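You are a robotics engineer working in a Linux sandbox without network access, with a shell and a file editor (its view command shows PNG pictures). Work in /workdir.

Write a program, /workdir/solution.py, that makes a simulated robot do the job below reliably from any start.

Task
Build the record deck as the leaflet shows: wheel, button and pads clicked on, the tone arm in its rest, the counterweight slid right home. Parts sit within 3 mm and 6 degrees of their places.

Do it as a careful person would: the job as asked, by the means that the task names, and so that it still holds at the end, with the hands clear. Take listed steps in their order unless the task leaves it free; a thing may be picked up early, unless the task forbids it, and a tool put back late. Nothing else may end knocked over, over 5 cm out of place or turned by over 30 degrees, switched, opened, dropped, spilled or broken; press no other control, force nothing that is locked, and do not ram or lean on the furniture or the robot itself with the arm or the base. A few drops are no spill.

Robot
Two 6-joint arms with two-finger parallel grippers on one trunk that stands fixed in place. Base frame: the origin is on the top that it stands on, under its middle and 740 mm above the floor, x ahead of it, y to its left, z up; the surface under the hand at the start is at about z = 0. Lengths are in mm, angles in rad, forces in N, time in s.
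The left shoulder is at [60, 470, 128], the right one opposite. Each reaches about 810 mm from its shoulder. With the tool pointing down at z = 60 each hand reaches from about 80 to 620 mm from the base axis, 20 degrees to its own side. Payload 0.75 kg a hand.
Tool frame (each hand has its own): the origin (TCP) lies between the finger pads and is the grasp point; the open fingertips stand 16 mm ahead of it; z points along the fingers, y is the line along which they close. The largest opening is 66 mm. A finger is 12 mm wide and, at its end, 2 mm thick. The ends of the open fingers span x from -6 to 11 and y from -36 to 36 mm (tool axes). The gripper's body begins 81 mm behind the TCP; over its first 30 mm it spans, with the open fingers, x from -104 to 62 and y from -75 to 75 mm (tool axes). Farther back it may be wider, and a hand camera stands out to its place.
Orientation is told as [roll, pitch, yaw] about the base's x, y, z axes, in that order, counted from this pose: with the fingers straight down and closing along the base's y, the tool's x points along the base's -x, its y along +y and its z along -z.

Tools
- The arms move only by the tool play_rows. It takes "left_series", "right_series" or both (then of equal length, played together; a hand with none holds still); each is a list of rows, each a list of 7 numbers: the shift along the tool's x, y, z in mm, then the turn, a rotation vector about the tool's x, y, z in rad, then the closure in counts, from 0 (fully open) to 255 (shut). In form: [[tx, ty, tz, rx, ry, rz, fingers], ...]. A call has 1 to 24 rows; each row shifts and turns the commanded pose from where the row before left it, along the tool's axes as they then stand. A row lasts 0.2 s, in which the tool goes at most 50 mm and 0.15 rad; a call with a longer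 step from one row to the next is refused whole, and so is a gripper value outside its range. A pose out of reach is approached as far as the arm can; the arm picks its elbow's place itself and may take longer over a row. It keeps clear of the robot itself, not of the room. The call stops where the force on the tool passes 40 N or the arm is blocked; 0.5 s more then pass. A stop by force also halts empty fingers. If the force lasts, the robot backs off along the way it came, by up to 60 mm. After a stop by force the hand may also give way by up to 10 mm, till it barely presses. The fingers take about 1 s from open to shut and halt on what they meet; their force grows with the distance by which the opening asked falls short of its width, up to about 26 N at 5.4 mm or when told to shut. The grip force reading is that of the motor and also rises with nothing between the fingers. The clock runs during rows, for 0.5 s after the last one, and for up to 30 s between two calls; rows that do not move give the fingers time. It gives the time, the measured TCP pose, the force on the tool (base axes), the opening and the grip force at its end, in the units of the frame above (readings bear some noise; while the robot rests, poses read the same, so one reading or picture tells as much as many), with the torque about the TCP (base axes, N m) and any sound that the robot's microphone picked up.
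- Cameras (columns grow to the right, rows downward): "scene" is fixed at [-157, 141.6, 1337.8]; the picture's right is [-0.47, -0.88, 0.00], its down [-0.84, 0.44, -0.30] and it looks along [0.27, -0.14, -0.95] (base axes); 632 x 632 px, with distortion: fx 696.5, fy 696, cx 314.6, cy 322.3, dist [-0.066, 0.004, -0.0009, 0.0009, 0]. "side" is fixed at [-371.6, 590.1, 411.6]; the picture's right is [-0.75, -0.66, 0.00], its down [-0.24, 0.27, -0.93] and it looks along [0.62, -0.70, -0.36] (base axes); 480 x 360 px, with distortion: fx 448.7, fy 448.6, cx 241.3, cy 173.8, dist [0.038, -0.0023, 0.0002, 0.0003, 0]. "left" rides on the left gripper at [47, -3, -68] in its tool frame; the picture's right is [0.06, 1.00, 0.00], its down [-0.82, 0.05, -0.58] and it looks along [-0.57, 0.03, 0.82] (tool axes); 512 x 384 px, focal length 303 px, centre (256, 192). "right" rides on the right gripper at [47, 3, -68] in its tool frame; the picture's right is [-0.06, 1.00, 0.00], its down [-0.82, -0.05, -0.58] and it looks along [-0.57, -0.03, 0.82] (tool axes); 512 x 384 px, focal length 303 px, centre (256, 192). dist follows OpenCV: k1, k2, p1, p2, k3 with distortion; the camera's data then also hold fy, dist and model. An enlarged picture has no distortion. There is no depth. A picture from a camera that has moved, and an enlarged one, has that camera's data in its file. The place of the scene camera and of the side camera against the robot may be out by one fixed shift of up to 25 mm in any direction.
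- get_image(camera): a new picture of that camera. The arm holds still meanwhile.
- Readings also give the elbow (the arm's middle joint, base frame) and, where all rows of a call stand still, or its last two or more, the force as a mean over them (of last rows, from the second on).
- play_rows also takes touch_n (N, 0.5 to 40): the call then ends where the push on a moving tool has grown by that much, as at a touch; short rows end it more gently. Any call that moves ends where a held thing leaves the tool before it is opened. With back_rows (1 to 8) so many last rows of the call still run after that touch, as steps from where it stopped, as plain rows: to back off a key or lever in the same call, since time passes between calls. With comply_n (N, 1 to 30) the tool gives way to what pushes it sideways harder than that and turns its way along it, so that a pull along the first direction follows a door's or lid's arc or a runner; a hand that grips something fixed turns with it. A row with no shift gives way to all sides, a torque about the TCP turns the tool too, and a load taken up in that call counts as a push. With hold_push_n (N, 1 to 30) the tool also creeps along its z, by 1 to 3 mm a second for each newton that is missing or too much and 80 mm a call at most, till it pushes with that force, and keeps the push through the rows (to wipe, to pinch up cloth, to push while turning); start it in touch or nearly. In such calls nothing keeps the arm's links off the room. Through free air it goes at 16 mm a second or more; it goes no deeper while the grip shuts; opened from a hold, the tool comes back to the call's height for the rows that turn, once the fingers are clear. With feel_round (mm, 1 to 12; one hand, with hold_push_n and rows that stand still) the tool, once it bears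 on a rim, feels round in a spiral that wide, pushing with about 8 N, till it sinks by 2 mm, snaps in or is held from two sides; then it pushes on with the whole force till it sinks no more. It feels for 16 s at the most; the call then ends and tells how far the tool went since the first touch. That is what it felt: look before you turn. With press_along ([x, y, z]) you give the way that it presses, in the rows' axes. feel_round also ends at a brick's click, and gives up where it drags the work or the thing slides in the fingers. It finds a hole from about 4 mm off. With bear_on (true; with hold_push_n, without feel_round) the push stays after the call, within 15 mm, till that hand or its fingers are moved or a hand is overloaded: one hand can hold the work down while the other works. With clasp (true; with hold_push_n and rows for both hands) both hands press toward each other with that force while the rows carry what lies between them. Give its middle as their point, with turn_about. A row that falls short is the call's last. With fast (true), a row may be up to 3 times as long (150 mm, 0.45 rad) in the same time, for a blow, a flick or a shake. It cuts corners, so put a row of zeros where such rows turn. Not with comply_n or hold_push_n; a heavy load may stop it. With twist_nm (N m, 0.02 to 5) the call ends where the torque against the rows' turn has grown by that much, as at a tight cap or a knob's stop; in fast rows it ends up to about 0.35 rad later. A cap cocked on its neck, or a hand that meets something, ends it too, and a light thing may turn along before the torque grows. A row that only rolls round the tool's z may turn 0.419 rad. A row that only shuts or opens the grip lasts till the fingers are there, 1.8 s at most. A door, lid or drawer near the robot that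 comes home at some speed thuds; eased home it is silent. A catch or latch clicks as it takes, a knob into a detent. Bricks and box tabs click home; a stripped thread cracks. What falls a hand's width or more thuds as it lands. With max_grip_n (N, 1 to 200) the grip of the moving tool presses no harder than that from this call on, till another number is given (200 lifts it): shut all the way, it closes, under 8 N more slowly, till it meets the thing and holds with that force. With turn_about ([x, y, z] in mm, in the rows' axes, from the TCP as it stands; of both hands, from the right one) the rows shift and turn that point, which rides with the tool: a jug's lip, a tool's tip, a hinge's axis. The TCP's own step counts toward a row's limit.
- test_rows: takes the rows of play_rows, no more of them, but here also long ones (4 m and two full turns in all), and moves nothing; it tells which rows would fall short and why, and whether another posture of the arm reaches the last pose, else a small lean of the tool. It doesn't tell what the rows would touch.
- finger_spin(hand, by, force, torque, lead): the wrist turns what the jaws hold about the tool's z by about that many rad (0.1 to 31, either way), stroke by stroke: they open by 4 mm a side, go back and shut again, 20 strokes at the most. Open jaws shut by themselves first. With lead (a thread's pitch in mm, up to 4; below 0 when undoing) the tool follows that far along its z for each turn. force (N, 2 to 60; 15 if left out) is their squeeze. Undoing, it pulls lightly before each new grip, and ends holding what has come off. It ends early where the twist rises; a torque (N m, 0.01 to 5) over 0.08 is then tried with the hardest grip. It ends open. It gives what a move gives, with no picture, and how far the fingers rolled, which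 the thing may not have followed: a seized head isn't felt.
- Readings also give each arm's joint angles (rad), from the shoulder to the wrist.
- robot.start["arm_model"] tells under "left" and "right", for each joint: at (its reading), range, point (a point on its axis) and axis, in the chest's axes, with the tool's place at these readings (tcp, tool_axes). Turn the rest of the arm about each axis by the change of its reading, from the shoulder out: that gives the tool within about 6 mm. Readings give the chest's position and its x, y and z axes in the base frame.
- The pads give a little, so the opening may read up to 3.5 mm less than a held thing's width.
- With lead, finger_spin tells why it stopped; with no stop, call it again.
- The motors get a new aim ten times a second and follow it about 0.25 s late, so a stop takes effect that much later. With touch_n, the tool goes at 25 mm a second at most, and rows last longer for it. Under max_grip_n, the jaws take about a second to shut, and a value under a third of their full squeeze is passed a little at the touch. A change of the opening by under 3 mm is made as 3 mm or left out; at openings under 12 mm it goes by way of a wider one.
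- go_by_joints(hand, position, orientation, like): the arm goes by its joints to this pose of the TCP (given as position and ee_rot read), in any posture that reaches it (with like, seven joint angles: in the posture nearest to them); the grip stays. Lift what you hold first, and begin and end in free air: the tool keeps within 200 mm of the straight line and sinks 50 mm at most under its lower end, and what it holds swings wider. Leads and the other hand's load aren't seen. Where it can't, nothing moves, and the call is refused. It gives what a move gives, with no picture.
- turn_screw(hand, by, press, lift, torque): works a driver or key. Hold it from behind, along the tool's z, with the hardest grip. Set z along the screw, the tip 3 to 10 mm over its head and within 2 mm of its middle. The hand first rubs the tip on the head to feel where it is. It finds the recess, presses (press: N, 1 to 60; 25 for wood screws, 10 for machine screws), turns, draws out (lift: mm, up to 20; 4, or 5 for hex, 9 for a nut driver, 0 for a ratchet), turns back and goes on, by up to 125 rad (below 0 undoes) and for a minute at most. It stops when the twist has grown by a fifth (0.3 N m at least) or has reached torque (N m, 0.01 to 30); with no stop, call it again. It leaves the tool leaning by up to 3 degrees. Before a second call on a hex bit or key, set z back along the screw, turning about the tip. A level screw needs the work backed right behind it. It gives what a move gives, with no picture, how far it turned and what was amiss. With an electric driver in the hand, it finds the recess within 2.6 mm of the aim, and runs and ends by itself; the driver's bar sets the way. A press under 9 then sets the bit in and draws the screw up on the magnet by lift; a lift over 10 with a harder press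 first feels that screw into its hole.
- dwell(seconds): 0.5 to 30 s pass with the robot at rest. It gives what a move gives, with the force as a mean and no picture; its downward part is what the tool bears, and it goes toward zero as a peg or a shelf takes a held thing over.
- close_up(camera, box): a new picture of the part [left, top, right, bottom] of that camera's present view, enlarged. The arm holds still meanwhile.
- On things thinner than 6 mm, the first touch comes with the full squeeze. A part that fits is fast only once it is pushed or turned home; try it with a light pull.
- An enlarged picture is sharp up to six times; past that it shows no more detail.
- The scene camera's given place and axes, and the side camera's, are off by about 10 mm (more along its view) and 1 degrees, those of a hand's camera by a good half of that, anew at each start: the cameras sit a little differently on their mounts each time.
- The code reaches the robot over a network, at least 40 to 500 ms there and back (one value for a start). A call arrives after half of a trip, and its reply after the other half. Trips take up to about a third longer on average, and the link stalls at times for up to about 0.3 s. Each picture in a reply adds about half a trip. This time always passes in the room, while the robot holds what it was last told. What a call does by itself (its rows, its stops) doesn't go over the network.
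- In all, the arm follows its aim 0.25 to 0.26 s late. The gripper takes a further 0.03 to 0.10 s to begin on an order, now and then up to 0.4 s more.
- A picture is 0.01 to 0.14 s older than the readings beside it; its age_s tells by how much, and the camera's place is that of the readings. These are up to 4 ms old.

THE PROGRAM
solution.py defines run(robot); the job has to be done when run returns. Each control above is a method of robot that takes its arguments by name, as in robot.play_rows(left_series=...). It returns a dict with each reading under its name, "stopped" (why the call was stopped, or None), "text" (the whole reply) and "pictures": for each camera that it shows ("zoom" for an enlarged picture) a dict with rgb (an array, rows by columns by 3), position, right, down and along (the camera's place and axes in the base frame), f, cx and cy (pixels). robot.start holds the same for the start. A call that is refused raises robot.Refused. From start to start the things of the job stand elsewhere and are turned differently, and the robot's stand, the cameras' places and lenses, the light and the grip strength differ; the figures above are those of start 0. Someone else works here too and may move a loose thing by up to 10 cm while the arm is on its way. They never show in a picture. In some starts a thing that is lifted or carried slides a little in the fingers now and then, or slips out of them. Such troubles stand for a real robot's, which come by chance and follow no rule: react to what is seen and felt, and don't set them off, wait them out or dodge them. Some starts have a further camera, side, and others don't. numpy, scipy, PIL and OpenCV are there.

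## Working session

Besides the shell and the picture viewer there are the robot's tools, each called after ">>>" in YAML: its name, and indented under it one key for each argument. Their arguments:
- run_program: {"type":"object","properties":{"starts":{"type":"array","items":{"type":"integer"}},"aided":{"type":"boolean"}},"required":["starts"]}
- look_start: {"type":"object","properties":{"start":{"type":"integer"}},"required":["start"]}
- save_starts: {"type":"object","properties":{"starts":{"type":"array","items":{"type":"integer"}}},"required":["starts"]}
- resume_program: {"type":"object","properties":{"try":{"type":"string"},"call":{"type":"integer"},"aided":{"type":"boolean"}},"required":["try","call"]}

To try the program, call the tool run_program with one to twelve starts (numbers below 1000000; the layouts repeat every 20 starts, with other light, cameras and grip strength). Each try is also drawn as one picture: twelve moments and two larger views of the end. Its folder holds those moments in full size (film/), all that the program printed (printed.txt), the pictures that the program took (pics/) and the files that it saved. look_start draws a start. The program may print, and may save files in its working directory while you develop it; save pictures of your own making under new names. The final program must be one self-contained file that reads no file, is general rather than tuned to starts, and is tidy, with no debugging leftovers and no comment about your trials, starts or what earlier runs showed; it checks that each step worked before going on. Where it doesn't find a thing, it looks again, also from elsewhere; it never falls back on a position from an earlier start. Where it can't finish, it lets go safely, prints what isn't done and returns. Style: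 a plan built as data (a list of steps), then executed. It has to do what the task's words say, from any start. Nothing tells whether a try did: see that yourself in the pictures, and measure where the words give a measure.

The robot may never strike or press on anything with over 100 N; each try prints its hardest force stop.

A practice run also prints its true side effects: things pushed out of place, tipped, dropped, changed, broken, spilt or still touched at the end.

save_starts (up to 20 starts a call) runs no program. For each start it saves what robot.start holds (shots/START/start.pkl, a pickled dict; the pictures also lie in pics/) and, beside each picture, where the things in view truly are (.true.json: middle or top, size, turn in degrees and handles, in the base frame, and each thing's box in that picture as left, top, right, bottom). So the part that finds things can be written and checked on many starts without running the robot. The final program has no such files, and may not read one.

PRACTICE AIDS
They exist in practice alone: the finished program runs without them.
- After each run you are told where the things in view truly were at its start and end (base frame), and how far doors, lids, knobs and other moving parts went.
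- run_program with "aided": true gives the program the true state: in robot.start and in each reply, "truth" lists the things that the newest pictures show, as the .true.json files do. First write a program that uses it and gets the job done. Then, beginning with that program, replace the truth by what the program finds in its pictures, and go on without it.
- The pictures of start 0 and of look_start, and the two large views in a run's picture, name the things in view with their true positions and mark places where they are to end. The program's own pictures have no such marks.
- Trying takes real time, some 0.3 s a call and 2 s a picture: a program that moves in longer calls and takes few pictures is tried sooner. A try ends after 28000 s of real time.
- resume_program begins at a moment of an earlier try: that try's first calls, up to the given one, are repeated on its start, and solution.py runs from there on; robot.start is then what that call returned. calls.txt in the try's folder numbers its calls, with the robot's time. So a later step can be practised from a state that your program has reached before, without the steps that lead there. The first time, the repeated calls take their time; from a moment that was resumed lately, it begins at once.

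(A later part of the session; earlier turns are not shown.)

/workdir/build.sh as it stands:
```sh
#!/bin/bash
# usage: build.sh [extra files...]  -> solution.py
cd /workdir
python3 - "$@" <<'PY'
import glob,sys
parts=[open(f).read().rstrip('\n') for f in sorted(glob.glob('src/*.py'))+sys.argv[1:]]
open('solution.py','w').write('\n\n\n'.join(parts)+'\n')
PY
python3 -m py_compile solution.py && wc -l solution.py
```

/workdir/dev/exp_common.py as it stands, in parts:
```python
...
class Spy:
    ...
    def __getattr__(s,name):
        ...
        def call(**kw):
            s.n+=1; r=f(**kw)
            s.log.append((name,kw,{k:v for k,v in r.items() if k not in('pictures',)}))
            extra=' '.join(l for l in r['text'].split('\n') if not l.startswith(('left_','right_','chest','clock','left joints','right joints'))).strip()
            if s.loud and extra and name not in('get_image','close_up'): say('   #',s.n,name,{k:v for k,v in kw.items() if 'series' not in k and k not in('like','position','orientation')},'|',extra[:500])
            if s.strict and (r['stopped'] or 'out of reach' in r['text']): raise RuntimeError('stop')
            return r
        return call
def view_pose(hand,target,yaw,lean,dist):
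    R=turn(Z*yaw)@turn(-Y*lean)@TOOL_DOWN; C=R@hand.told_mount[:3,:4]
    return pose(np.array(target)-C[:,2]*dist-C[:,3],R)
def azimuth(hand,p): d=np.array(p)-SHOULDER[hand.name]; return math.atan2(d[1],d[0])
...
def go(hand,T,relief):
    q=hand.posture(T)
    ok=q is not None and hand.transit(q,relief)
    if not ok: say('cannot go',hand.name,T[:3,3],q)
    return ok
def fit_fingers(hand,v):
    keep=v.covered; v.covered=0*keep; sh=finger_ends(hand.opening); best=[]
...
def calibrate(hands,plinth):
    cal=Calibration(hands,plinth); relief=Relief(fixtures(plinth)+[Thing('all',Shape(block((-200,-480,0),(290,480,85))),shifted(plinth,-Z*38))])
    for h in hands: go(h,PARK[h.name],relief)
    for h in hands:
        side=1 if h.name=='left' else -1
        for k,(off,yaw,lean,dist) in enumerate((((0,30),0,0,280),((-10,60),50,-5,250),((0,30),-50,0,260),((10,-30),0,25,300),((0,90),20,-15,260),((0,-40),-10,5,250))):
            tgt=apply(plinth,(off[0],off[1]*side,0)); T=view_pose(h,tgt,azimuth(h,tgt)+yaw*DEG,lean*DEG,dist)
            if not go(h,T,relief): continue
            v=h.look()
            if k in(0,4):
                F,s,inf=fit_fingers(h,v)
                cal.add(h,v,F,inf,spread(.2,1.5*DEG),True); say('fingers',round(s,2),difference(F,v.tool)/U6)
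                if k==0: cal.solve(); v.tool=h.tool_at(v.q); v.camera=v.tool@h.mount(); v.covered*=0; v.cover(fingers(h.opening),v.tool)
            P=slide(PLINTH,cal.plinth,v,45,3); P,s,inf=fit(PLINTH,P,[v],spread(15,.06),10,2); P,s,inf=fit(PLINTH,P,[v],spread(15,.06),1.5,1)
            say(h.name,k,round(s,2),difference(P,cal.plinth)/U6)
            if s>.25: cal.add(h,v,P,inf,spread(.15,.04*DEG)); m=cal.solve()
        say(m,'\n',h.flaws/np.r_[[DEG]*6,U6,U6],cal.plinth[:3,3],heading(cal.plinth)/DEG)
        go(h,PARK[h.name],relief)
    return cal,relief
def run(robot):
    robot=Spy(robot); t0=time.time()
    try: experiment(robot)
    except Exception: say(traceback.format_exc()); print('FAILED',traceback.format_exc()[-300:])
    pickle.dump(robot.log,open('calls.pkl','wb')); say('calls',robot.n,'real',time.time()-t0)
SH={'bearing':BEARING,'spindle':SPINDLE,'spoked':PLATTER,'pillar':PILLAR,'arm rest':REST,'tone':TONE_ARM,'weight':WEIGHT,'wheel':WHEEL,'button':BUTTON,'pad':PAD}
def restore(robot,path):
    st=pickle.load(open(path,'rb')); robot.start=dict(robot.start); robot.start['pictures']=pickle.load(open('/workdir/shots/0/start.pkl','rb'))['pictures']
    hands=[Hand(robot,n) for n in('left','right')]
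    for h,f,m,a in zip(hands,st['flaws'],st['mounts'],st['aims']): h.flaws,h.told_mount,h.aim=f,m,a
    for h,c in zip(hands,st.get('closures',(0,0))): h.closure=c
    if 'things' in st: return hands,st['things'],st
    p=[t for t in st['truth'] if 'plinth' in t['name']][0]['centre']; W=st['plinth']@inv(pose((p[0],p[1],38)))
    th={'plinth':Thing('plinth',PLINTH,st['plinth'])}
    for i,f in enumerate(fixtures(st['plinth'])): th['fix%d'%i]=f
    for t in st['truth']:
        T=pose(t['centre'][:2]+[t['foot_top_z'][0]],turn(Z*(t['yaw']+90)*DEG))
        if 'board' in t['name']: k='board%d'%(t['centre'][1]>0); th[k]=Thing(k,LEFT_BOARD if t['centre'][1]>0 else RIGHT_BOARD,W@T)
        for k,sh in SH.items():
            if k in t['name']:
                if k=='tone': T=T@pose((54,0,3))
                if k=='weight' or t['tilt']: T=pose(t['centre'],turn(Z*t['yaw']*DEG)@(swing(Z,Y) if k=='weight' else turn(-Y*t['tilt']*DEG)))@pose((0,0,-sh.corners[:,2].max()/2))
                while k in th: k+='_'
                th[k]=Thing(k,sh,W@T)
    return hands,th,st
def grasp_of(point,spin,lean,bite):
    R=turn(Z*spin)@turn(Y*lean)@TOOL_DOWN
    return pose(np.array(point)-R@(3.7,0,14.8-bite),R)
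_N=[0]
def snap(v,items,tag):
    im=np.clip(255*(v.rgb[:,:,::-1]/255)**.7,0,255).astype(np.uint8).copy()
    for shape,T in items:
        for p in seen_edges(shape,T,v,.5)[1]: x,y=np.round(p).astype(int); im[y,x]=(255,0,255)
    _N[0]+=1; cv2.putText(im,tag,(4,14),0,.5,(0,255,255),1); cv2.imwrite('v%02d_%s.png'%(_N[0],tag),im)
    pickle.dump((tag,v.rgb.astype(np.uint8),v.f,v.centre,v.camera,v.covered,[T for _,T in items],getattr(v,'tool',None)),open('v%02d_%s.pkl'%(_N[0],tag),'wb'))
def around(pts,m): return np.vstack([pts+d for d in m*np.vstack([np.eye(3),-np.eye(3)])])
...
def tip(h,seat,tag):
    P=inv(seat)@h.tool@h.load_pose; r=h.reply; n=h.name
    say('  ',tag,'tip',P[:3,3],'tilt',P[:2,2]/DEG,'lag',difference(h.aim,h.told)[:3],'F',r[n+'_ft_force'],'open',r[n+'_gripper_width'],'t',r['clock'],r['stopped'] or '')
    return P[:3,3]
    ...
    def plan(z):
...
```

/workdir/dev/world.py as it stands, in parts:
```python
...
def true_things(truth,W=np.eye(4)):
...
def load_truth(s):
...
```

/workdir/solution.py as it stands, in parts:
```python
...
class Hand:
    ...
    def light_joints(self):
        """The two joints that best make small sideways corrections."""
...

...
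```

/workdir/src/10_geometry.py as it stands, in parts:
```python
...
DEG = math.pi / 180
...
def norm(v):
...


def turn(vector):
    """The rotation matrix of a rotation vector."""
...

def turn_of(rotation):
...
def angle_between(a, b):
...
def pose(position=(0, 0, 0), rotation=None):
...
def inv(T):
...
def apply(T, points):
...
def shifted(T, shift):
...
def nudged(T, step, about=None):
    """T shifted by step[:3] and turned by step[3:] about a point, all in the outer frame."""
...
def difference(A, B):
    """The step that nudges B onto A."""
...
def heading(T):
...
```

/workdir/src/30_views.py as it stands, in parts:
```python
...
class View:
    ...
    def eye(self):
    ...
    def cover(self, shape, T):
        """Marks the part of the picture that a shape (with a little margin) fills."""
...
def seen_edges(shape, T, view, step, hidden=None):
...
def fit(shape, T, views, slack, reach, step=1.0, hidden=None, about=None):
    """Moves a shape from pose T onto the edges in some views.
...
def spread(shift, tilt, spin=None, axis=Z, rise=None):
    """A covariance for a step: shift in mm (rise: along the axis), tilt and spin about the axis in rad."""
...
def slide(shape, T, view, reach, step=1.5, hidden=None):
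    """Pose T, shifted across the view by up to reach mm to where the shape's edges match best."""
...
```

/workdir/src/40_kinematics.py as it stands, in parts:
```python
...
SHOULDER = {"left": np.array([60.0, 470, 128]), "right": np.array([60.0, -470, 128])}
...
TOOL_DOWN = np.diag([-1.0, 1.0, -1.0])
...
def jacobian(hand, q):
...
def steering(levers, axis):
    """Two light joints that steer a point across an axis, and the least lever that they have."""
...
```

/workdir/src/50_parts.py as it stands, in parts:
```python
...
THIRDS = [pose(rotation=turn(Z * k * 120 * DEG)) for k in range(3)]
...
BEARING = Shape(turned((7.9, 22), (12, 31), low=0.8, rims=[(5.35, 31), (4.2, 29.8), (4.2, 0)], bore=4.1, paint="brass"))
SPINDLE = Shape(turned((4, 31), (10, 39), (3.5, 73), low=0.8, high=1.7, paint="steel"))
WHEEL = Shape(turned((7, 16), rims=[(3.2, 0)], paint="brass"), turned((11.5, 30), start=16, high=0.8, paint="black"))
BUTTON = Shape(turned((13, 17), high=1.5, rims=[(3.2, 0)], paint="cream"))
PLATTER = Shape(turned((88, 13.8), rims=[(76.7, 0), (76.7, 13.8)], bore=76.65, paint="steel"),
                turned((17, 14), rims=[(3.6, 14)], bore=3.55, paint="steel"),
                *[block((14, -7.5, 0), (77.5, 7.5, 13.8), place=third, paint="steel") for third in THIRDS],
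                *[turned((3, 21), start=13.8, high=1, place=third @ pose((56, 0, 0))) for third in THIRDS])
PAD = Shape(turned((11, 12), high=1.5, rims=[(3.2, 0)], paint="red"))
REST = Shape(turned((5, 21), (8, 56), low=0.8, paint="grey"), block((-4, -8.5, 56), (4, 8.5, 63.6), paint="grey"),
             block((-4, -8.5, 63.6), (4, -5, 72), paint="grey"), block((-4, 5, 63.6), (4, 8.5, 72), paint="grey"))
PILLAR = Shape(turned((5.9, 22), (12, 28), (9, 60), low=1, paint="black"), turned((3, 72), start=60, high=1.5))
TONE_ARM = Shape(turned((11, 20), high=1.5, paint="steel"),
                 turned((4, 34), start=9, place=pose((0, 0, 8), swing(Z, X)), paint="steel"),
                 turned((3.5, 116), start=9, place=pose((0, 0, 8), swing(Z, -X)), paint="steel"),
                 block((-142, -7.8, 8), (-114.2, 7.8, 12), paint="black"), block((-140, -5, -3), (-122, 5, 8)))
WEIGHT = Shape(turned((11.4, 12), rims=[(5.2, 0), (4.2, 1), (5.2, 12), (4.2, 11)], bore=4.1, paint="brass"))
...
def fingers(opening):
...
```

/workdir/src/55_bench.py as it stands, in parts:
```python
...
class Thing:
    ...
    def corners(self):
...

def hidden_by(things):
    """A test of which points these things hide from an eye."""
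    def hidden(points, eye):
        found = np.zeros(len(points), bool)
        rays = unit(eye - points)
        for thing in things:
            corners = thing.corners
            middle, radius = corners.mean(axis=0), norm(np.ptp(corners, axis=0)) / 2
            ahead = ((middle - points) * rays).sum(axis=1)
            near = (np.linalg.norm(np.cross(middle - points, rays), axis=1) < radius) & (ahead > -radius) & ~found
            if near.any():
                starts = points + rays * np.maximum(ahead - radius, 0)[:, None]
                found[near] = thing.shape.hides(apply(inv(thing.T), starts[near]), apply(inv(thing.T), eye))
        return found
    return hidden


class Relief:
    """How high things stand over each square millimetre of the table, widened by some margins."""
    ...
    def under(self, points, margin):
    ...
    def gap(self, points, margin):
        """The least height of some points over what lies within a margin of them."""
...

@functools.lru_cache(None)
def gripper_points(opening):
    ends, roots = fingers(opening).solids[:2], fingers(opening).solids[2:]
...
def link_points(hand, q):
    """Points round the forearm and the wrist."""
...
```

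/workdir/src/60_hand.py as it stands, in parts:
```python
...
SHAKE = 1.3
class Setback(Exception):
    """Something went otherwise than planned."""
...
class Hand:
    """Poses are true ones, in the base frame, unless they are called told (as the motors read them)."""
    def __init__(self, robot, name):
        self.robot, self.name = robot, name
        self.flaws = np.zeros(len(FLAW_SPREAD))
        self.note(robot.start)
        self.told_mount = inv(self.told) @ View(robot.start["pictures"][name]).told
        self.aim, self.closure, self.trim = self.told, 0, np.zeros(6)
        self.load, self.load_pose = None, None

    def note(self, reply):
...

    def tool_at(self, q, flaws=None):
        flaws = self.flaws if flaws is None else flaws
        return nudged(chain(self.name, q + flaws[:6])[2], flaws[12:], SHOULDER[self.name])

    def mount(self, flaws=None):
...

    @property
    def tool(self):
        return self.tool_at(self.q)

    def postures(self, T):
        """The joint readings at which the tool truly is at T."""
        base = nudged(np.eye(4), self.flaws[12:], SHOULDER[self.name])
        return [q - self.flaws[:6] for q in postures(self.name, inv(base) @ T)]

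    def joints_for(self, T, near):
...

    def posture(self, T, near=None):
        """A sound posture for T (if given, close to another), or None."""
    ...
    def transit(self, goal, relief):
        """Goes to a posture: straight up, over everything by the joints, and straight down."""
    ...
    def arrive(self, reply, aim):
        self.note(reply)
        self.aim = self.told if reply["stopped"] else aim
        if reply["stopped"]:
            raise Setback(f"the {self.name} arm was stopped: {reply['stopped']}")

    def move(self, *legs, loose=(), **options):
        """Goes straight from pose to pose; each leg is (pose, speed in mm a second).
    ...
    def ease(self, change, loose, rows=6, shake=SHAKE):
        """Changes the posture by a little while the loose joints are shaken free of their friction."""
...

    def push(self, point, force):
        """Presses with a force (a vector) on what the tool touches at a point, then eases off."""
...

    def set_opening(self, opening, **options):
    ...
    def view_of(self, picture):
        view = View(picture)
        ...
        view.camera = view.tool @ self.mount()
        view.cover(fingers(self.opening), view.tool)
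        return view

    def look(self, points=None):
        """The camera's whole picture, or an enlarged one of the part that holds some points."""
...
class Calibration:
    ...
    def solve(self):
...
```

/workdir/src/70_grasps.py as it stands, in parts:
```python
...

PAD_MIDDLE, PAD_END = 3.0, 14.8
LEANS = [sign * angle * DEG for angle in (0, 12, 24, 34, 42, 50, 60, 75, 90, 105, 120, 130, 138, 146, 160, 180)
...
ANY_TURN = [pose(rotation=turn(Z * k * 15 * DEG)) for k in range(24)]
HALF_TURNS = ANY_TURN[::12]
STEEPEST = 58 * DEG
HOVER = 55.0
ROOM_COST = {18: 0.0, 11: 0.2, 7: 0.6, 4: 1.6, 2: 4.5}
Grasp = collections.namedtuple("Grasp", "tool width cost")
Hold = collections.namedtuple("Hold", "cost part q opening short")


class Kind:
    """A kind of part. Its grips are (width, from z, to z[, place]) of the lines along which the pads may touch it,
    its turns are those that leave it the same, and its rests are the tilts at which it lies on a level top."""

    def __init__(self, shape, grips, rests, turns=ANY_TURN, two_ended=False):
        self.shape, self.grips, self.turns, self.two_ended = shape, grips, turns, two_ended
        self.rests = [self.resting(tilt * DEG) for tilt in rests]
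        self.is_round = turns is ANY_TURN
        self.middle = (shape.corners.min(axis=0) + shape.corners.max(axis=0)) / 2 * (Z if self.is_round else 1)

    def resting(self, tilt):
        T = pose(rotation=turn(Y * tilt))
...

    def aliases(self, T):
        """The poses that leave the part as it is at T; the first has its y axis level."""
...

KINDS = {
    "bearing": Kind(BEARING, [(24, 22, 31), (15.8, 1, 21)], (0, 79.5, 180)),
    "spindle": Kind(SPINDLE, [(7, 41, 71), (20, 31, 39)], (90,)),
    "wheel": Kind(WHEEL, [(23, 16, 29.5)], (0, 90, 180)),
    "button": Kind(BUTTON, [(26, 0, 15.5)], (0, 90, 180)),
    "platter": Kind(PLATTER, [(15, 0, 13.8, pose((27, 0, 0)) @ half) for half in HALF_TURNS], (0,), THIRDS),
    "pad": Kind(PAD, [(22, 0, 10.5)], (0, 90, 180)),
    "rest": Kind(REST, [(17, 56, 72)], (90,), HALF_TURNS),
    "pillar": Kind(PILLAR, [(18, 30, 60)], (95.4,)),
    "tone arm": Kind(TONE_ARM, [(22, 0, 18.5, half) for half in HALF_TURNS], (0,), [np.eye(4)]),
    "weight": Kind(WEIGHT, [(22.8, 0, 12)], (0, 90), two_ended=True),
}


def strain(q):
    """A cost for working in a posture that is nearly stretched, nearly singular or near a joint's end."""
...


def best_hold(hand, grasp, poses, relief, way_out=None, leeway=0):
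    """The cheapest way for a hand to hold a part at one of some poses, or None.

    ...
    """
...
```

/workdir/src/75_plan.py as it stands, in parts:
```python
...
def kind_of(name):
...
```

```bash
cd /workdir; python3 - <<'E'
p='src/70_grasps.py'; s=open(p).read()
s=s[:s.index('def best_hold(')]
s=s.replace('''Hold = collections.namedtuple("Hold", "cost part q opening short")
''','''Hold = collections.namedtuple("Hold", "cost part q opening short")
Carry = collections.namedtuple("Carry", "cost hand grasp take leave")
''')
s=s.replace('''    """A kind of part. Its grips are (width, from z, to z[, place]) of the lines along which the pads may touch it,
    its turns are those that leave it the same, and its rests are the tilts at which it lies on a level top."""

    def __init__(self, shape, grips, rests, turns=ANY_TURN, two_ended=False):
        self.shape, self.grips, self.turns, self.two_ended = shape, grips, turns, two_ended
''','''    """A kind of part.

    Its grips are (width, from z, to z[, place]) of the lines along which the pads may touch it, its crown is
    (opening, z) for fingertips that press it home, its rests are the tilts at which it lies on a level top,
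    and its turns are those that leave it the same.
    """

    def __init__(self, shape, grips, crown, rests, turns=ANY_TURN, two_ended=False):
        self.shape, self.grips, self.crown, self.turns, self.two_ended = shape, grips, crown, turns, two_ended
''')
a=s.index('KINDS = {'); b=s.index('def strain')
s=s[:a]+'''KINDS = {
    "bearing": Kind(BEARING, [(24, 22, 31), (15.8, 1, 21)], (15, 31), (0, 80.5, 180)),
    "spindle": Kind(SPINDLE, [(7, 41, 71), (20, 31, 39)], (13, 39), (90,)),
    "wheel": Kind(WHEEL, [(23, 16, 29.5)], (8, 30), (0, 90, 180)),
    "button": Kind(BUTTON, [(26, 0, 15.5)], (8, 17), (0, 90, 180)),
    "platter": Kind(PLATTER, [(15, 0, 13.8, pose((27, 0, 0)) @ half) for half in HALF_TURNS], (22, 14), (0,), THIRDS),
    "pad": Kind(PAD, [(22, 0, 10.5)], (8, 12), (0, 90, 180)),
    "rest": Kind(REST, [(17, 56, 72)], (12, 72), (90,), HALF_TURNS),
    "pillar": Kind(PILLAR, [(18, 30, 60)], (12, 60), (95.4,)),
    "tone arm": Kind(TONE_ARM, [(22, 0, 18.5, half) for half in HALF_TURNS], (8, 20), (0,), [np.eye(4)]),
    "weight": Kind(WEIGHT, [(22.8, 0, 12)], None, (0, 90), two_ended=True),
}


'''+s[b:]
s+='''class Station:
    """Some poses of a part, at one of which it is to be taken or, given the way out, to be left.

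    The hand may let go of it as far as leeway short of its place.
    """

    def __init__(self, poses, relief, way_out=None, leeway=0):
        self.poses, self.relief, self.way_out, self.leeway = poses, relief, way_out, leeway
        self.holds = {}

    def hold(self, hand, grasp):
        """The cheapest way for a hand to have the part here in this grasp, or None."""
        key = hand.name, grasp.tool.tobytes()
        if key not in self.holds:
            best = None
            for part in self.poses:
                best = self.hold_at(hand, grasp, part, best.cost if best else math.inf) or best
            self.holds[key] = best
        return self.holds[key]

    def hold_at(self, hand, grasp, part, limit):
        tool, way_out = part @ grasp.tool, self.way_out
        lean = angle_between(tool[:3, 2], -Z)
        q = hand.posture(tool) if lean < STEEPEST else None
        if q is None:
            return None
        cost = strain(q) + (lean / (35 * DEG)) ** 2 + 0.1 * abs(q[3]) + 0.05 * abs(q[5])
        if way_out is not None:
            cost += max(0, 80 - steering(jacobian(hand.name, q), way_out)[1]) / 12
        if cost >= limit:
            return None
        back = -HOVER * tool[:3, 2]
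        ends = [hand.posture(shifted(tool, way), q) for way in (back, 40 * (Z if way_out is None else way_out))]
        if any(end is None for end in ends) or self.relief.gap(link_points(hand.name, q), 18) < 10:
            return None
        cost += 0.3 * sum(strain(end) for end in ends)
        ways = [0.2 * back, 0.5 * back, back]
        if way_out is None:
            choices = [(grasp.width + extra, 0, price) for extra, price in ((18, 0), (12, 0.4), (8, 1.5))]
        else:
            choices = [(grasp.width + 9, short, 0.25 * short) for short in range(0, int(self.leeway) + 1, 2)]
            ways += [12 * way_out, 30 * way_out]
        best = None
        for opening, short, price in choices:
            if cost + price >= limit:
                break
            points = apply(tool, gripper_points(round(opening))) + (short * way_out if short else 0)
            room = self.relief.room(points, 1.5)
            room = room and min(room, self.relief.room(np.vstack([points + way for way in ways]), 1.5))
            if room and cost + price + ROOM_COST[room] < limit:
                limit = cost + price + ROOM_COST[room]
                best = Hold(limit, part, q, opening, short)
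        return best


def best_carry(hands, kind, source, target, limit=math.inf):
    """The cheapest way, under a limit, to bring a part from one station to another in one grasp, or None."""
    best = None
    for grasp, hand in itertools.product(kind.grasps, hands):
        if grasp.cost >= limit:
            break
        take = source.hold(hand, grasp)
        leave = take and grasp.cost + take.cost < limit and target.hold(hand, grasp)
        if leave and grasp.cost + take.cost + leave.cost < limit:
            limit = grasp.cost + take.cost + leave.cost
            best = Carry(limit, hand, grasp, take, leave)
    return best


def free_spots(relief, hand, radius, count=2):
    """Level places on the table or the boards with room for a part, the best for this hand first."""
    disc = np.array([r * turn(Z * a)[:, 0] for r in (0, 0.5, 1) for a in np.arange(16) * math.pi / 8])
    rated = []
    for x, y in itertools.product(range(110, 441, 15), range(-480, 481, 15)):
        spot = np.array([x, y, 0.0])
        reach = norm((spot - SHOULDER[hand.name])[:2])
        floor = relief.under(spot + radius * disc, 2)
        if 250 < reach < 480 and floor.max() < 12 and np.ptp(floor) < 2 and np.ptp(relief.under(spot + radius * disc, 7)) < 2:
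            crowd = sum(np.minimum(relief.under(spot + r * disc, 18), 90).mean() for r in (60, 120))
            rated.append((crowd + abs(reach - 360) / 10, x, y, floor.max()))
    spots = []
    for _, *spot in sorted(rated):
        if len(spots) < count and all(norm(other - spot) > 90 for other in spots):
            spots.append(np.array(spot))
    return spots


def stopovers(relief, hand, kind):
    """Poses in which a part could be set down."""
    radius = 6 + max(np.hypot(*apply(rest, kind.shape.corners)[:, :2].T).max() for rest in kind.rests)
    return [pose(spot, turn(Z * yaw)) @ rest for spot in free_spots(relief, hand, radius) for rest in kind.rests
            for yaw in (np.arange(12) * 30 * DEG if abs(rest[2, 2]) < 0.99 or not kind.is_round else [0])]


def best_detour(hands, kind, source, target, limit):
    """The first carry of the cheapest way by a stopover; failing that, of one that at least sets the part free."""
    best, stops = None, [T for hand in hands for T in stopovers(source.relief, hand, kind)]
    for T in stops:
        onward = best_carry(hands, kind, Station(kind.aliases(T), source.relief), target, limit - 3)
        first = onward and best_carry(hands, kind, source, Station(kind.aliases(T), source.relief, Z, 4), limit - onward.cost)
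        if first:
            best, limit = first, first.cost + onward.cost
    if best is None and limit == math.inf:
        best = best_carry(hands, kind, source, Station([A for T in stops for A in kind.aliases(T)], source.relief, Z, 4))
    return best
'''
open(p,'w').write(s)

p='src/55_bench.py'; s=open(p).read()
s=s.replace('''def hidden_by(things):''','''def around(points, margin):
    return (np.reshape(points, (-1, 1, 3)) + margin * np.vstack([np.eye(3), -np.eye(3)])).reshape(-1, 3)


def hidden_by(things):''')
s=s.replace('''@functools.lru_cache(None)
def gripper_points''','''class Bench(dict):
    """The things on the table by their names, and which of them are seated on which."""

    def __init__(self):
        super().__init__()
        self.seated = {}

    def add(self, name, shape, T):
        self[name] = Thing(name, shape, T)

    def others(self, *things):
        return [thing for thing in self.values() if thing not in things]

    def relief(self, *without):
        return Relief(self.others(*without))

    def place(self, name, T):
        """Notes where a thing is; what is seated on it goes along."""
        step, self[name].T = T @ inv(self[name].T), T
        for part, onto in self.seated.items():
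            if onto == name:
                self.place(part, step @ self[part].T)


@functools.lru_cache(None)
def gripper_points''')
open(p,'w').write(s)
E
cat > dev/plan1.py <<'E'
exec(open('/workdir/dev/lib.py').read()); exec(open('/workdir/dev/world.py').read())
class R: pass
for s in map(int,sys.argv[1:]):
    r=R(); r.start=pickle.load(open(f'shots/{s}/start.pkl','rb')); hands=[Hand(r,n) for n in('left','right')]
    th=true_things(load_truth(s)); out=[]; t0=time.time()
    for st in PLAN:
        t=th[st.part]; k=kind_of(st.part); seat=th[st.onto].T@st.seat; rel=Relief([x for x in th.values() if x is not t])
        tg=Station([seat@S for S in k.turns],rel,seat[:3,2],min(10,st.depth-6) if seat[2,2]>.9 else 0)
        for it in range(3):
            so=Station(k.aliases(t.T),rel); c=best_carry(hands,k,so,tg)
            d=best_detour(hands,k,so,tg,c.cost-2 if c else math.inf) if c is None or c.cost>10 else None
            c=d or c
            out.append(st.part[:4]+('*' if d else '')+(' NONE' if c is None else ' %s%.0f(%.0f,%.0f) l%.0f'%(c.hand.name[0],c.cost,c.take.cost,c.leave.cost,angle_between(c.grasp.tool[:3,2],-Z)/DEG)+(' s%d'%c.leave.short if c.leave.short else '')))
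            if not d: break
            t.T=d.leave.part; out[-1]+=' at %s tilt %.0f'%(t.T[:3,3].round(),angle_between(t.T[:3,2],Z)/DEG)
        t.T=seat
    print(s,'%.0fs'%(time.time()-t0),'|'.join(out),flush=True)
E
export OMP_NUM_THREADS=1 OPENBLAS_NUM_THREADS=1; (python3 dev/plan1.py 0 1 2 3 4 5 6 7 8 9 > tmp/p1.txt 2>&1 &) ; (python3 dev/plan1.py 10 11 12 13 14 15 16 17 18 19 > tmp/p2.txt 2>&1 &); sleep 100; cat tmp/p1.txt tmp/p2.txt
```

```text
0 28s bear r5(0,1) l0 s2|spin r3(0,0) l12|whee r8(2,2) l50|butt r4(0,0) l12|plat l3(0,0) l0|pad  l7(1,1) l24|pad  l7(0,0) l12|pad  l6(0,0) l0|rest r3(0,0) l0|pill r2(0,0) l0|tone r3(0,0) l0|weig r8(1,3) l75
10 29s bear r7(1,1) l24 s4|spin r3(1,0) l24|whee r8(1,4) l50|butt r4(0,1) l0|plat l3(0,0) l0|pad  l6(0,1) l0|pad  l6(0,1) l0|pad  l6(0,0) l0|rest r3(0,0) l0|pill r2(0,0) l0|tone r3(0,0) l12|weig r7(1,2) l120
```

```bash
cd /workdir; python3 - <<'E'
p='src/60_hand.py'; s=open(p).read()
s=s.replace('''        self.aim = self.told if reply["stopped"] else aim
        if reply["stopped"]:
            raise Setback(f"the {self.name} arm was stopped: {reply['stopped']}")
''','''        self.aim = self.told if reply["stopped"] else aim
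        self.heard += reply["text"]
        if reply["stopped"] or "out of reach" in reply["text"]:
            raise Setback(reply["stopped"] or f"the {self.name} arm fell short")
''')
s=s.replace('''        self.load, self.load_pose = None, None
''','''        self.load, self.load_pose, self.heard = None, None, ""
''')
s=s.replace('''    def postures(self, T):
        """The joint readings''','''    @property
    def held(self):
        """The pose of the load."""
        return self.tool @ self.load_pose

    def postures(self, T):
        """The joint readings''')
s=s.replace('''    def push(self, point, force):''','''    def light_joints(self, axis):
        return steering(jacobian(self.name, self.q), axis)[0]

    def correction(self, goal, with_turn):
        """The change of a few joints that takes the load's end to a goal: one drives it along the goal's z axis,
        two light ones steer it, and the last may turn it about that axis."""
        axis, light = goal[:3, 2], self.light_joints(goal[:3, 2])
        levers, way = self.levers(self.held[:3, 3]), difference(goal, self.held)
        drive = max((j for j in range(3) if j not in light), key=lambda j: abs(np.linalg.det(levers[:3, [j, *light]])))
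        joints, change = [drive, *light, 5][:3 + with_turn], np.zeros(6)
        rows, wanted = np.vstack([levers[:3], axis @ levers[3:]]), np.r_[way[:3], axis @ way[3:]]
        change[joints] = np.linalg.solve(rows[:len(joints), joints], wanted[:len(joints)])
        return change, joints[1:]

    def settle(self, goal, with_turn):
        """Lines the load's end up with a goal's z axis, and learns by how much the light joints fall short."""
        for _ in range(6):
            height = apply(inv(goal), self.held[:3, 3])[2]
            change, light = self.correction(goal @ pose(height * Z), with_turn)
            change[[j not in light for j in range(6)]] = 0
            wanted = self.q + change
            self.ease(change, light)
            self.trim[light] = np.clip(self.trim + 0.6 * (wanted - self.q), -DEG, DEG)[light]
            miss = difference(inv(goal) @ self.held, np.eye(4))
            if norm(miss[:2]) < 0.4 and not (with_turn and abs(miss[5]) > 0.3 * DEG):
                return

    def push(self, point, force):''')
s=s.replace('''        view.cover(fingers(self.opening), view.tool)
        return view
''','''        view.cover(fingers(self.opening), view.tool)
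        return view
''')
open(p,'w').write(s)
E
cat > src/85_work.py <<'E'
# ---------------------------------------------------------------- putting one part in its place

PAD_POINT = np.array([PAD_MIDDLE, 0, 10.0])
SEARCH = [(0, 0), (0, 0), (0.9, 0), (-0.9, 0), (0, 0.9), (0, -0.9)]


class Fitter:
    """Does one step of the plan."""

    def __init__(self, station, step):
        self.station, self.bench, self.hands = station, station.bench, station.hands
        self.step, self.kind = step, kind_of(step.part)
        self.part, self.receiver = self.bench[step.part], self.bench[step.onto]

    @property
    def seat(self):
        return self.receiver.T @ self.step.seat

    @property
    def mouth(self):
        """Where the part's end begins to slide onto its seat."""
        return self.seat @ pose(self.step.depth * Z)

    def target(self):
        way_out = self.seat[:3, 2]
        return Station([self.seat @ spin for spin in self.kind.turns], self.bench.relief(self.part), way_out,
                       min(10, self.step.depth - 6) if way_out[2] > 0.9 else 0)

    def fetch(self):
        """Takes the part in a grasp in which it can be seated; it may be set down and taken anew for that."""
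        for _ in range(4):
            target = self.target()
            source = Station(self.kind.aliases(self.part.T), target.relief)
            direct = best_carry(self.hands, self.kind, source, target)
            detour = None
            if direct is None or direct.cost > 11:
                detour = best_detour(self.hands, self.kind, source, target, direct.cost - 2 if direct else math.inf)
            if detour is None and direct is None:
                raise Setback("no hand can take it")
            hand = self.take(detour or direct)
            if detour is None:
                return hand
            self.set_down(hand, self.kind.aliases(detour.leave.part))
        raise Setback("it can't be turned the right way")

    def take(self, carry):
        hand, part = carry.hand, self.part
        part.T = carry.take.part
        hand.set_opening(carry.take.opening)
        self.station.go(hand, part.T @ carry.grasp.tool @ pose(-HOVER * Z), carry.take.q)
        self.station.confirm(part, hand)
        tool = part.T @ carry.grasp.tool
        hand.move((tool @ pose(-16 * Z), 60), (tool, 30))
        hand.set_opening(0)
        hand.load, hand.load_pose = part, inv(hand.tool) @ part.T
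        if abs(hand.opening + 1.5 - carry.grasp.width) > 3:
            raise Setback("the fingers didn't close on it")
        hand.move((shifted(hand.tool, 18 * Z), 25), loose=hand.light_joints(Z))
        hand.move((shifted(hand.tool, 30 * Z), 60))
        self.inspect(hand)
        return hand

    def inspect(self, hand):
        """Measures how the part sits in the fingers, in which it may have slid or swung."""
        view = hand.look(around(apply(hand.held, self.part.shape.corners), 5))
        axes = np.kron(np.eye(2), view.tool[:3, :3])
        slack = axes @ np.diag(np.r_[2, 0.8, 2, np.array([2, 5, 2]) * DEG] ** 2) @ axes.T
        pivot, found = apply(view.tool, PAD_POINT), []
        for angle in (0, 8, -8, 18, -18, 30, -30):
            T = nudged(view.tool @ hand.load_pose, np.r_[0, 0, 0, view.tool[:3, 1] * angle * DEG], pivot)
            found.append(fit(self.part.shape, T, [view], slack, 2.5, 0.5, about=pivot)[:2])
            if len(found) == 3 and max(support for _, support in found) > 0.45:
                break
        T, support = max(found, key=lambda f: f[1])
        if support < 0.2:
            raise Setback("it isn't seen in the fingers")
        hand.load_pose = inv(view.tool) @ T

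    def hold_for(self, hand, station):
        hold = station.hold(hand, Grasp(inv(hand.load_pose), hand.opening + 1.5, 0))
        if hold is None:
            raise Setback("it can't be brought there as it is held")
        return hold

    def set_down(self, hand, poses):
        hold = self.hold_for(hand, Station(poses, self.bench.relief(self.part), Z, 4))
        tool = shifted(hold.part @ inv(hand.load_pose), hold.short * Z)
        self.station.go(hand, shifted(tool, 40 * Z), hold.q)
        hand.move((shifted(tool, 10 * Z), 60), (tool, 20))
        self.let_go(hand, hold.opening)
        self.part.T = hold.part
        self.station.confirm(self.part, hand, moved=True)

    def let_go(self, hand, opening):
        self.part.T = hand.held
        hand.set_opening(opening)
        hand.load = None
        hand.move((hand.tool @ pose(-12 * Z), 30), (hand.tool @ pose(-HOVER * Z), 80))

    def sight(self, hand, hold):
        """Looks past the load at the seat, and notes where the thing that has it stands."""
        mouth, R = self.mouth[:3, 3], (hold.part @ inv(hand.load_pose))[:3, :3]
        relief, body = self.bench.relief(self.part), hand.body()
        load = [Thing("load", self.part.shape, hand.load_pose)]
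        for ahead, aside in itertools.product((105, 130, 160), (30, -30, 45, -45, 60, -60)):
            T = pose(mouth - R @ (8, aside, ahead), R)
            seen = apply(inv(T), around(mouth, 5))
            if (hand.posture(T, hold.q) is not None and relief.gap(apply(T, body), 11) > 12
                    and hidden_by(load)(seen, hand.mount()[:3, 3]).sum() < 2):
                break
        else:
            return
        self.station.go(hand, T, hold.q)
        views = [hand.look(), hand.look(around(mouth, 24))]
        for view in views:
            view.cover(self.part.shape, view.tool @ hand.load_pose)
        self.station.refit(self.receiver, views, mouth, self.part)

    def insert(self, hand):
        """Slips the part onto its seat, slides it home as far as the fingers have room, and lets go."""
        self.sight(hand, self.hold_for(hand, self.target()))
        hold = self.hold_for(hand, self.target())
        spin, axis = inv(self.seat) @ hold.part, self.seat[:3, 2]
        self.station.go(hand, shifted(self.mouth @ spin @ inv(hand.load_pose), 22 * axis), hold.q)
        for offset in SEARCH:
            self.inspect(hand)
            goal = self.mouth @ pose((*offset, 0)) @ spin
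            hand.move((shifted(goal @ inv(hand.load_pose), 6 * axis), 25))
            if self.slip_on(hand, goal):
                break
            hand.move((shifted(hand.tool, 16 * axis), 25))
        else:
            raise Setback("it doesn't slip onto its seat")
        rest = apply(inv(self.seat), hand.held[:3, 3]) - (hold.short or -1) * Z
        hand.move((shifted(hand.tool, -self.seat[:3, :3] @ rest), 15), loose=hand.light_joints(axis))
        self.let_go(hand, hold.opening)

    def slip_on(self, hand, goal):
        """Brings the part's end through the mouth; tells whether it went in."""
        def end():
            return apply(inv(goal), hand.held[:3, 3])

        with_turn = not self.kind.is_round
        hand.settle(goal, with_turn)
        for shake in (SHAKE, 1.6, 2.0, 2.4):
            hand.ease(*hand.correction(goal @ pose(min(-4, end()[2] - 3) * Z), with_turn), 9, shake)
            if end()[2] < -2.6:
                self.inspect(hand)
                if norm(end()[:2]) > 2.5:
                    return False
                if end()[2] < -2.2:
                    return True
        return False

    def standing_out(self, hand):
        """Looks how far the part stands out from its place; None if it isn't on its seat."""
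        step, shape, axis = self.step, self.part.shape, self.seat[:3, 2]
        nearest = min((self.seat @ spin for spin in self.kind.turns), key=lambda T: norm(difference(T, self.part.T)[3:]))
        home = self.seat if self.kind.is_round else nearest
        view = hand.look(around(apply(home, shape.corners), step.depth / 2 + 5))
        slack = spread(0.5, 0.7 * DEG, 1e-4 if self.kind.is_round else 3 * DEG, axis, 2)
        hidden = hidden_by(self.bench.others(self.part))
        T, support, _ = max((fit(shape, shifted(home, out * axis), [view], slack, 1.5, 0.6, hidden)
                             for out in np.arange(0, step.depth, 2.5)), key=lambda f: f[1])
        miss = difference(inv(home) @ T, np.eye(4))
        if support < 0.25 or norm(miss[:2]) > 2 or norm(miss[3:]) > 4.5 * DEG:
            return None
        self.part.T = shifted(home, miss[2] * axis)
        return miss[2]

    def press(self):
        """Presses on the part with two fingertips till it clicks or goes no farther; gives the hand."""
        opening, top = self.kind.crown
        relief = self.bench.relief(self.part)
        station = Station([self.part.T @ spin for spin in ANY_TURN], relief, Z)
        grasps = [Grasp(pose(top * Z, turn(Y * lean * DEG) @ TOOL_DOWN) @ pose((-FINGER_MIDDLE, 0, -PAD_END)), opening - 9, 0)
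                  for lean in (0, 10, -10, 20, -20)]
        holds = [(station.hold(hand, grasp), hand, grasp) for hand in self.hands for grasp in grasps]
        hold, hand, grasp = min((h for h in holds if h[0]), key=lambda h: h[0].cost, default=(None,) * 3)
        if hold is None:
            raise Setback("no hand can press it")
        tool = hold.part @ grasp.tool
        hand.set_opening(opening)
        self.station.go(hand, shifted(tool, 20 * Z), hold.q)
        hand.move((shifted(tool, 6 * Z), 40), (shifted(tool, -1.5 * Z), 15))
        hand.heard = ""
        for force in (12, 20, 27, 33, 33, 33):
            before = hand.tool[2, 3]
            hand.push(apply(hand.tool, (FINGER_MIDDLE, 0, PAD_END)), -force * Z)
            if "click" in hand.heard or (force > 30 and before - hand.tool[2, 3] < 0.5):
                break
        hand.move((shifted(hand.tool, 10 * Z), 40), (shifted(hand.tool, 10 * Z) @ pose(-45 * Z), 80))
        return hand

    def run(self):
        hand = self.fetch()
        hand.heard = ""
        self.insert(hand)
        clicked = "click" in hand.heard
        for _ in range(3):
            out = self.standing_out(hand)
            if out is None:
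                raise Setback("it isn't on its seat")
            if out < 1.2 and (clicked or not self.step.clicks):
                self.part.T = shifted(self.part.T, -out * self.seat[:3, 2])
                self.bench.seated[self.step.part] = self.step.onto
                return
            hand = self.press()
            clicked = clicked or "click" in hand.heard
        raise Setback("it doesn't go home")
E
sed -i 's/^PAD_MIDDLE, PAD_END = 3.0, 14.8/FINGER_MIDDLE, PAD_MIDDLE, PAD_END = 3.7, 3.0, 14.8/' src/70_grasps.py
cat tmp/p1.txt tmp/p2.txt
```

```text
0 28s bear r5(0,1) l0 s2|spin r3(0,0) l12|whee r8(2,2) l50|butt r4(0,0) l12|plat l3(0,0) l0|pad  l7(1,1) l24|pad  l7(0,0) l12|pad  l6(0,0) l0|rest r3(0,0) l0|pill r2(0,0) l0|tone r3(0,0) l0|weig r8(1,3) l75
10 29s bear r7(1,1) l24 s4|spin r3(1,0) l24|whee r8(1,4) l50|butt r4(0,1) l0|plat l3(0,0) l0|pad  l6(0,1) l0|pad  l6(0,1) l0|pad  l6(0,0) l0|rest r3(0,0) l0|pill r2(0,0) l0|tone r3(0,0) l12|weig r7(1,2) l120
```

```bash
cd /workdir; sed -i 's/self\.station\./self.shop./g; s/def __init__(self, station, step)/def __init__(self, shop, step)/; s/self.station, self.bench, self.hands = station, station.bench, station.hands/self.shop, self.bench, self.hands = shop, shop.bench, shop.hands/' src/85_work.py
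cat > src/80_shop.py <<'E'
# ---------------------------------------------------------------- the robot at its bench

PARKED = {"left": pose((330, 560, 260), TOOL_DOWN), "right": pose((330, -560, 260), TOOL_DOWN)}


class Shop:
    """Both hands and what is known of the bench."""

    def __init__(self, robot):
        self.robot, self.bench = robot, Bench()
        self.hands = [Hand(robot, name) for name in SHOULDER]

    def park(self, hand):
        if norm(hand.tool[:3, 3] - PARKED[hand.name][:3, 3]) > 40:
            hand.transit(hand.posture(PARKED[hand.name]), self.bench.relief(hand.load))

    def go(self, hand, T, near=None):
        """Takes a hand to a pose, with the other one out of the way."""
        q = hand.posture(T, near)
        if q is None:
            raise Setback(f"the {hand.name} arm can't get there")
        for other in self.hands:
            if other is not hand:
                self.park(other)
        hand.transit(q, self.bench.relief(hand.load))

    def confirm(self, part, hand, moved=False):
        """Measures a loose part from where the hand is; it has to be about where it was thought to be."""
        view = hand.look(around(part.corners, 10))
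        hidden, middle = hidden_by(self.bench.others(part)), part.corners.mean(axis=0)
        upright, is_round = abs(part.T[2, 2]) > 0.999, kind_of(part.name).is_round
        slack = spread(3, (0.4 if upright else 3) * DEG, (1e-4 if upright and is_round else 4 * DEG), rise=1.2)
        starts = (part.T, slide(part.shape, part.T, view, 10, 0.7, hidden))
        T, support, _ = max((fit(part.shape, T, [view], slack, 3, 0.6, hidden, middle) for T in starts), key=lambda f: f[1])
        if support < 0.25:
            raise Setback("it isn't where it was")
        way, part.T = norm(apply(T @ inv(part.T), middle) - middle), T
        if way > 5 and not moved:
            raise Setback("it has been moved")

    def refit(self, thing, views, about, *ignored):
        """Measures anew where a standing thing is."""
        slack = spread(1.5, 0.2 * DEG, 1e-4 if thing.name in ("bearing", "spindle", "pillar") else 0.6 * DEG, rise=1)
        T, support, _ = fit(thing.shape, thing.T, views, slack, 2, 0.8, hidden_by(self.bench.others(thing, *ignored)), about)
        if support < 0.2:
            raise Setback(f"the {thing.name} isn't where it was")
        self.bench.place(thing.name, T)
E
cat > dev/trace.py <<'E'
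# dev only: logging, snapshots, checkpoints
import pickle, time, os, sys, traceback, json
np.set_printoptions(precision=1,suppress=True,linewidth=200)
U6=np.array([1,1,1,DEG,DEG,DEG])
_LOG=open('log.txt','w',buffering=1); _D=[0]; _R=[None]; _FITS=[]; _N=[0]
CFG=json.load(open('/workdir/dev/cfg.json'))
def say(*a): print(' '*_D[0]+' '.join(str(x) for x in a),file=_LOG)
def fmt(v): return '('+' '.join('%.1f'%x for x in v)+')'
class Spy:
    def __init__(s,robot): s.r=robot; s.start=robot.start; s.Refused=robot.Refused; s.n=0; s.log=[]; s.truth={}; s.clock=0; _R[0]=s
    def __getattr__(s,name):
        f=getattr(s.r,name)
        def call(**kw):
            r=f(**kw); s.n+=1; s.clock=r.get('clock',s.clock)
            s.log.append((name,kw,{k:v for k,v in r.items() if k not in('pictures',)}))
            extra=' '.join(l for l in r['text'].split('\n') if not l.startswith(('left_','right_','chest','clock','left joints','right joints','truth','stops so far'))).strip()
            if extra and name not in('get_image','close_up'): say('#',s.n,name,'|',extra[:300])
            return r
        return call
_fit=fit
def fit(shape,T,views,*a,**k):
    r=_fit(shape,T,views,*a,**k); _FITS.append((shape,T,views,r)); return r
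def snap(v,items,tag,hidden=None):
    im=np.clip(255*(v.rgb[:,:,::-1]/255)**.75,0,255).astype(np.uint8).copy()
    for shape,T in items:
        for p in seen_edges(shape,T,v,.5)[1]: x,y=np.round(p).astype(int); im[y,x]=(255,0,255)
    _N[0]+=1; n='v%03d_%s'%(_N[0],tag.replace(' ','')); cv2.putText(im,n,(4,14),0,.5,(0,255,255),1); cv2.imwrite(n+'.jpg',im)
    if CFG.get('pkl'): pickle.dump((tag,v.rgb.astype(np.uint8),v.f,v.centre,v.camera,v.covered,[T for _,T in items],getattr(v,'tool',None)),open(n+'.pkl','wb'))
def traced(cls,name,post=None,shot=False):
    f=getattr(cls,name)
    def g(self,*a,**k):
        n0=len(_FITS); r=None; err=''
        _D[0]+=1
        try: r=f(self,*a,**k); return r
        except Setback as e: err='!! '+str(e)[:80]; raise
        finally:
            _D[0]-=1; extra=''
            if shot and len(_FITS)>n0:
                sh,T0,vs,(T,s,_)=max(_FITS[n0:],key=lambda x:x[3][1]); extra='s%.2f d%s'%(s,fmt(difference(T,_FITS[n0][1])/U6))
                tag=getattr(getattr(self,'part',None) or a[0],'name','')
                for v in vs: snap(v,[(sh,T)],tag+'_'+name)
                extra+=' v%d'%_N[0]; del _FITS[n0:]
            try: p=post(self,r,*a,**k) if post else ''
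            except Exception as e: p='(post %s)'%e
            say(name,'#%d'%_R[0].n,extra,p,err)
    setattr(cls,name,g)
def _end(h,goal): return fmt(apply(inv(goal),h.held[:3,3]))+' rot'+fmt(turn_of(inv(goal)@h.held)/DEG)
def _F(h): return 'F'+fmt(h.reply[h.name+'_ft_force'])
traced(Shop,'confirm',shot=True); traced(Shop,'refit',shot=True)
traced(Fitter,'inspect',lambda s,r,h:'open %.1f'%h.opening,shot=True)
traced(Fitter,'standing_out',lambda s,r,h:str(r if r is None else round(r,1)),shot=True)
traced(Fitter,'take',lambda s,r,c:'%s cost %.1f lean %.0f w%.0f op%.0f short%d tool%s'%(c.hand.name,c.cost,angle_between(c.grasp.tool[:3,2],-Z)/DEG,c.grasp.width,c.take.opening,c.leave.short,fmt(c.grasp.tool[:3,3])))
traced(Fitter,'set_down'); traced(Fitter,'press')
traced(Fitter,'slip_on',lambda s,r,h,g:'%s %s %s'%(r,_end(h,g),_F(h)))
traced(Hand,'settle',lambda s,r,g,w:_end(s,g)+' trim'+fmt(s.trim/DEG))
traced(Hand,'push',lambda s,r,p,f:'%.0f z%.1f'%(norm(f),s.tool[2,3]))
_let=Fitter.let_go
def _let_go(s,h,o): say('let go at',_end(h,s.seat),_F(h)); _let(s,h,o)
Fitter.let_go=_let_go
def checkpoint(shop,tag):
    st=dict(things={k:t.T for k,t in shop.bench.items()},seated=shop.bench.seated,hands=[{k:getattr(h,k) for k in('flaws','told_mount','aim','closure','trim')} for h in shop.hands],call=_R[0].n+CFG.get('base',0))
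    pickle.dump(st,open('ck_%s.pkl'%tag.replace(' ',''),'wb')); say('== CHECKPOINT',tag,'call',st['call'],'clock',_R[0].clock)
def run(robot):
    robot=Spy(robot); t0=time.time()
    try: experiment(robot)
    except Exception: say(traceback.format_exc()); print('FAILED',traceback.format_exc()[-300:])
    pickle.dump(robot.log,open('calls.pkl','wb')); say('calls',robot.n,'real',time.time()-t0,'cpu',time.process_time())
E
python3 - <<'E'
s=open('/workdir/dev/exp_common.py').read()
a=s.index('def view_pose'); b=s.index('def run(robot)')
t=s[a:b].replace('''    q=hand.posture(T)
    ok=q is not None and hand.transit(q,relief)
    if not ok: say('cannot go',hand.name,T[:3,3],q)
    return ok''','''    q=hand.posture(T)
    if q is None: return False
    try: hand.transit(q,relief)
    except Setback as e: say('cannot go',e); return False
    return True''').replace("say('fingers',round(s,2),difference(F,v.tool)/U6)","pass").replace("            say(h.name,k,round(s,2),difference(P,cal.plinth)/U6)\n","").replace("say(m,'\\n',h.flaws/np.r_[[DEG]*6,U6,U6],cal.plinth[:3,3],heading(cal.plinth)/DEG)","say('cal',m)")
t+='''def restore(robot,path):
    st=pickle.load(open(path,'rb')); robot.start=dict(robot.start); robot.start['pictures']=pickle.load(open('/workdir/shots/0/start.pkl','rb'))['pictures']
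    shop=Shop(robot); shapes={k:t.shape for k,t in true_things(load_truth(0)).items()}
    for k,T in st['things'].items(): shop.bench.add(k,shapes[k],T)
    shop.bench.seated=st['seated']
    for h,d in zip(shop.hands,st['hands']): h.__dict__.update(d)
    CFG['base']=st['call']; return shop
def experiment(robot):
    if CFG.get('resume'): shop=restore(robot,CFG['resume'])
    else:
        shop=Shop(robot); tr=robot.start['truth']; p=[t for t in tr if 'plinth' in t['name']][0]['centre']; P=pose((p[0],p[1],38))
        cal,_=calibrate(shop.hands,P); del _FITS[:]
        th=true_things(tr,cal.plinth@inv(P)); shop.bench.update(th)
        for k,t in th.items():
            if k in KINDS or k.startswith('pad'):
                if abs(t.T[2,2])<.999 and k!='weight':
                    h=shop.hands[int(t.T[1,3]<P[1,3])]; c=t.corners.mean(0); shop.go(h,view_pose(h,c,azimuth(h,c),-15*DEG,190)); v=h.look(around(t.corners,12)); m=apply(t.T,kind_of(k).middle)
                    fs=[]
                    for a in(0,180,90,270):
                      for dz in (-4,0,4):
                        T=slide(t.shape,nudged(t.T,np.r_[0,0,dz,0,0,a*DEG],m),v,8,.7); fs.append(fit(t.shape,T,[v],spread(3,3*DEG,5*DEG,rise=3),3,.6,about=m))
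                    t.T,s,_=max(fs,key=lambda f:f[1]); say('lying',k,[round(f[1],2) for f in fs],'low',t.corners[:,2].min()); snap(v,[(t.shape,t.T)],'lying')
        checkpoint(shop,'start')
    for step in PLAN:
        if step.part in shop.bench.seated: continue
        say('==',step.part); Fitter(shop,step).run(); checkpoint(shop,step.part)
        if step.part==CFG.get('until'): break
    for h in shop.hands: shop.park(h)
'''
open('/workdir/dev/aid.py','w').write(t)
E
echo '{"pkl":1}' > dev/cfg.json; ./build.sh dev/world.py dev/trace.py dev/aid.py; sleep 420; cat tmp/p1.txt tmp/p2.txt | cut -c1-420
```

```text
1614 solution.py
0 28s bear r5(0,1) l0 s2|spin r3(0,0) l12|whee r8(2,2) l50|butt r4(0,0) l12|plat l3(0,0) l0|pad  l7(1,1) l24|pad  l7(0,0) l12|pad  l6(0,0) l0|rest r3(0,0) l0|pill r2(0,0) l0|tone r3(0,0) l0|weig r8(1,3) l75
1 164s bear NONE|spin r3(0,0) l24|whee r8(3,2) l42|butt r4(0,0) l12|plat l3(0,0) l0|pad  l6(0,1) l0|pad  l6(0,1) l0|pad  l6(0,0) l0|rest r3(0,0) l0|pill r8(3,2) l42|tone r3(0,0) l12|weig r7(1,2) l120
2 152s bear r7(1,1) l24 s4|spin r3(0,0) l24|whee* r5(0,0) l105 at [157. 110.  11.] tilt 90|whee l7(2,2) l42|butt r4(0,0) l12|plat l3(0,0) l0|pad  l6(0,1) l0|pad  l6(0,1) l0|pad  l6(0,0) l0|rest r3(0,0) l0|pill r2(0,0) l0|tone r5(2,0) l12|weig r7(1,2) l120
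10 29s bear r7(1,1) l24 s4|spin r3(1,0) l24|whee r8(1,4) l50|butt r4(0,1) l0|plat l3(0,0) l0|pad  l6(0,1) l0|pad  l6(0,1) l0|pad  l6(0,0) l0|rest r3(0,0) l0|pill r2(0,0) l0|tone r3(0,0) l12|weig r7(1,2) l120
11 210s bear r5(0,1) l0 s2|spin r2(0,0) l12|whee* r5(0,0) l105 at [ 442. -470.   11.] tilt 90|whee r7(2,2) l42|butt r4(0,1) l0|plat l3(0,0) l0|pad  l7(0,2) l34|pad  l7(0,0) l12|pad  l6(0,0) l0|rest r3(0,0) l0|pill* r6(2,0) l105 at [ 128. -104.   15.] tilt 95|pill r7(2,2) l42|tone r3(0,0) l0|weig r7(1,2) l60
12 265s bear NONE|spin r2(0,0) l12|whee* r4(0,0) l105 at [ 442. -470.   11.] tilt 90|whee r7(2,2) l42|butt r4(0,0) l12|plat l3(0,0) l0|pad  l7(0,2) l0|pad  l7(0,0) l12|pad  l6(0,0) l0|rest r3(0,0) l0|pill r2(0,0) l0|tone r3(0,0) l0|weig r6(1,2) l60
13 26s bear r6(0,2) l12 s6|spin r3(0,0) l12|whee r7(2,2) l42|butt r4(0,0) l12|plat l3(0,0) l0|pad  l6(0,0) l0|pad  l6(0,0) l0|pad  l6(0,0) l0|rest r3(0,0) l0|pill r2(0,0) l0|tone r3(0,0) l0|weig r7(1,2) l120
14 28s bear r7(1,1) l24 s4|spin r3(0,0) l24|whee r7(2,2) l42|butt r4(0,0) l12|plat l3(0,0) l0|pad  l6(0,1) l0|pad  l6(0,1) l0|pad  l6(0,0) l0|rest r3(0,0) l0|pill r3(0,0) l12|tone r3(0,0) l12|weig r7(1,2) l120
15 28s bear r5(0,1) l0 s2|spin r2(0,0) l12|whee r10(4,2) l50|butt r5(1,0) l12|plat l3(0,0) l0|pad  l7(0,2) l0|pad  l7(0,0) l12|pad  l7(1,1) l24|rest r3(0,0) l0|pill r3(1,0) l12|tone r3(0,0) l0|weig r7(1,2) l60
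```

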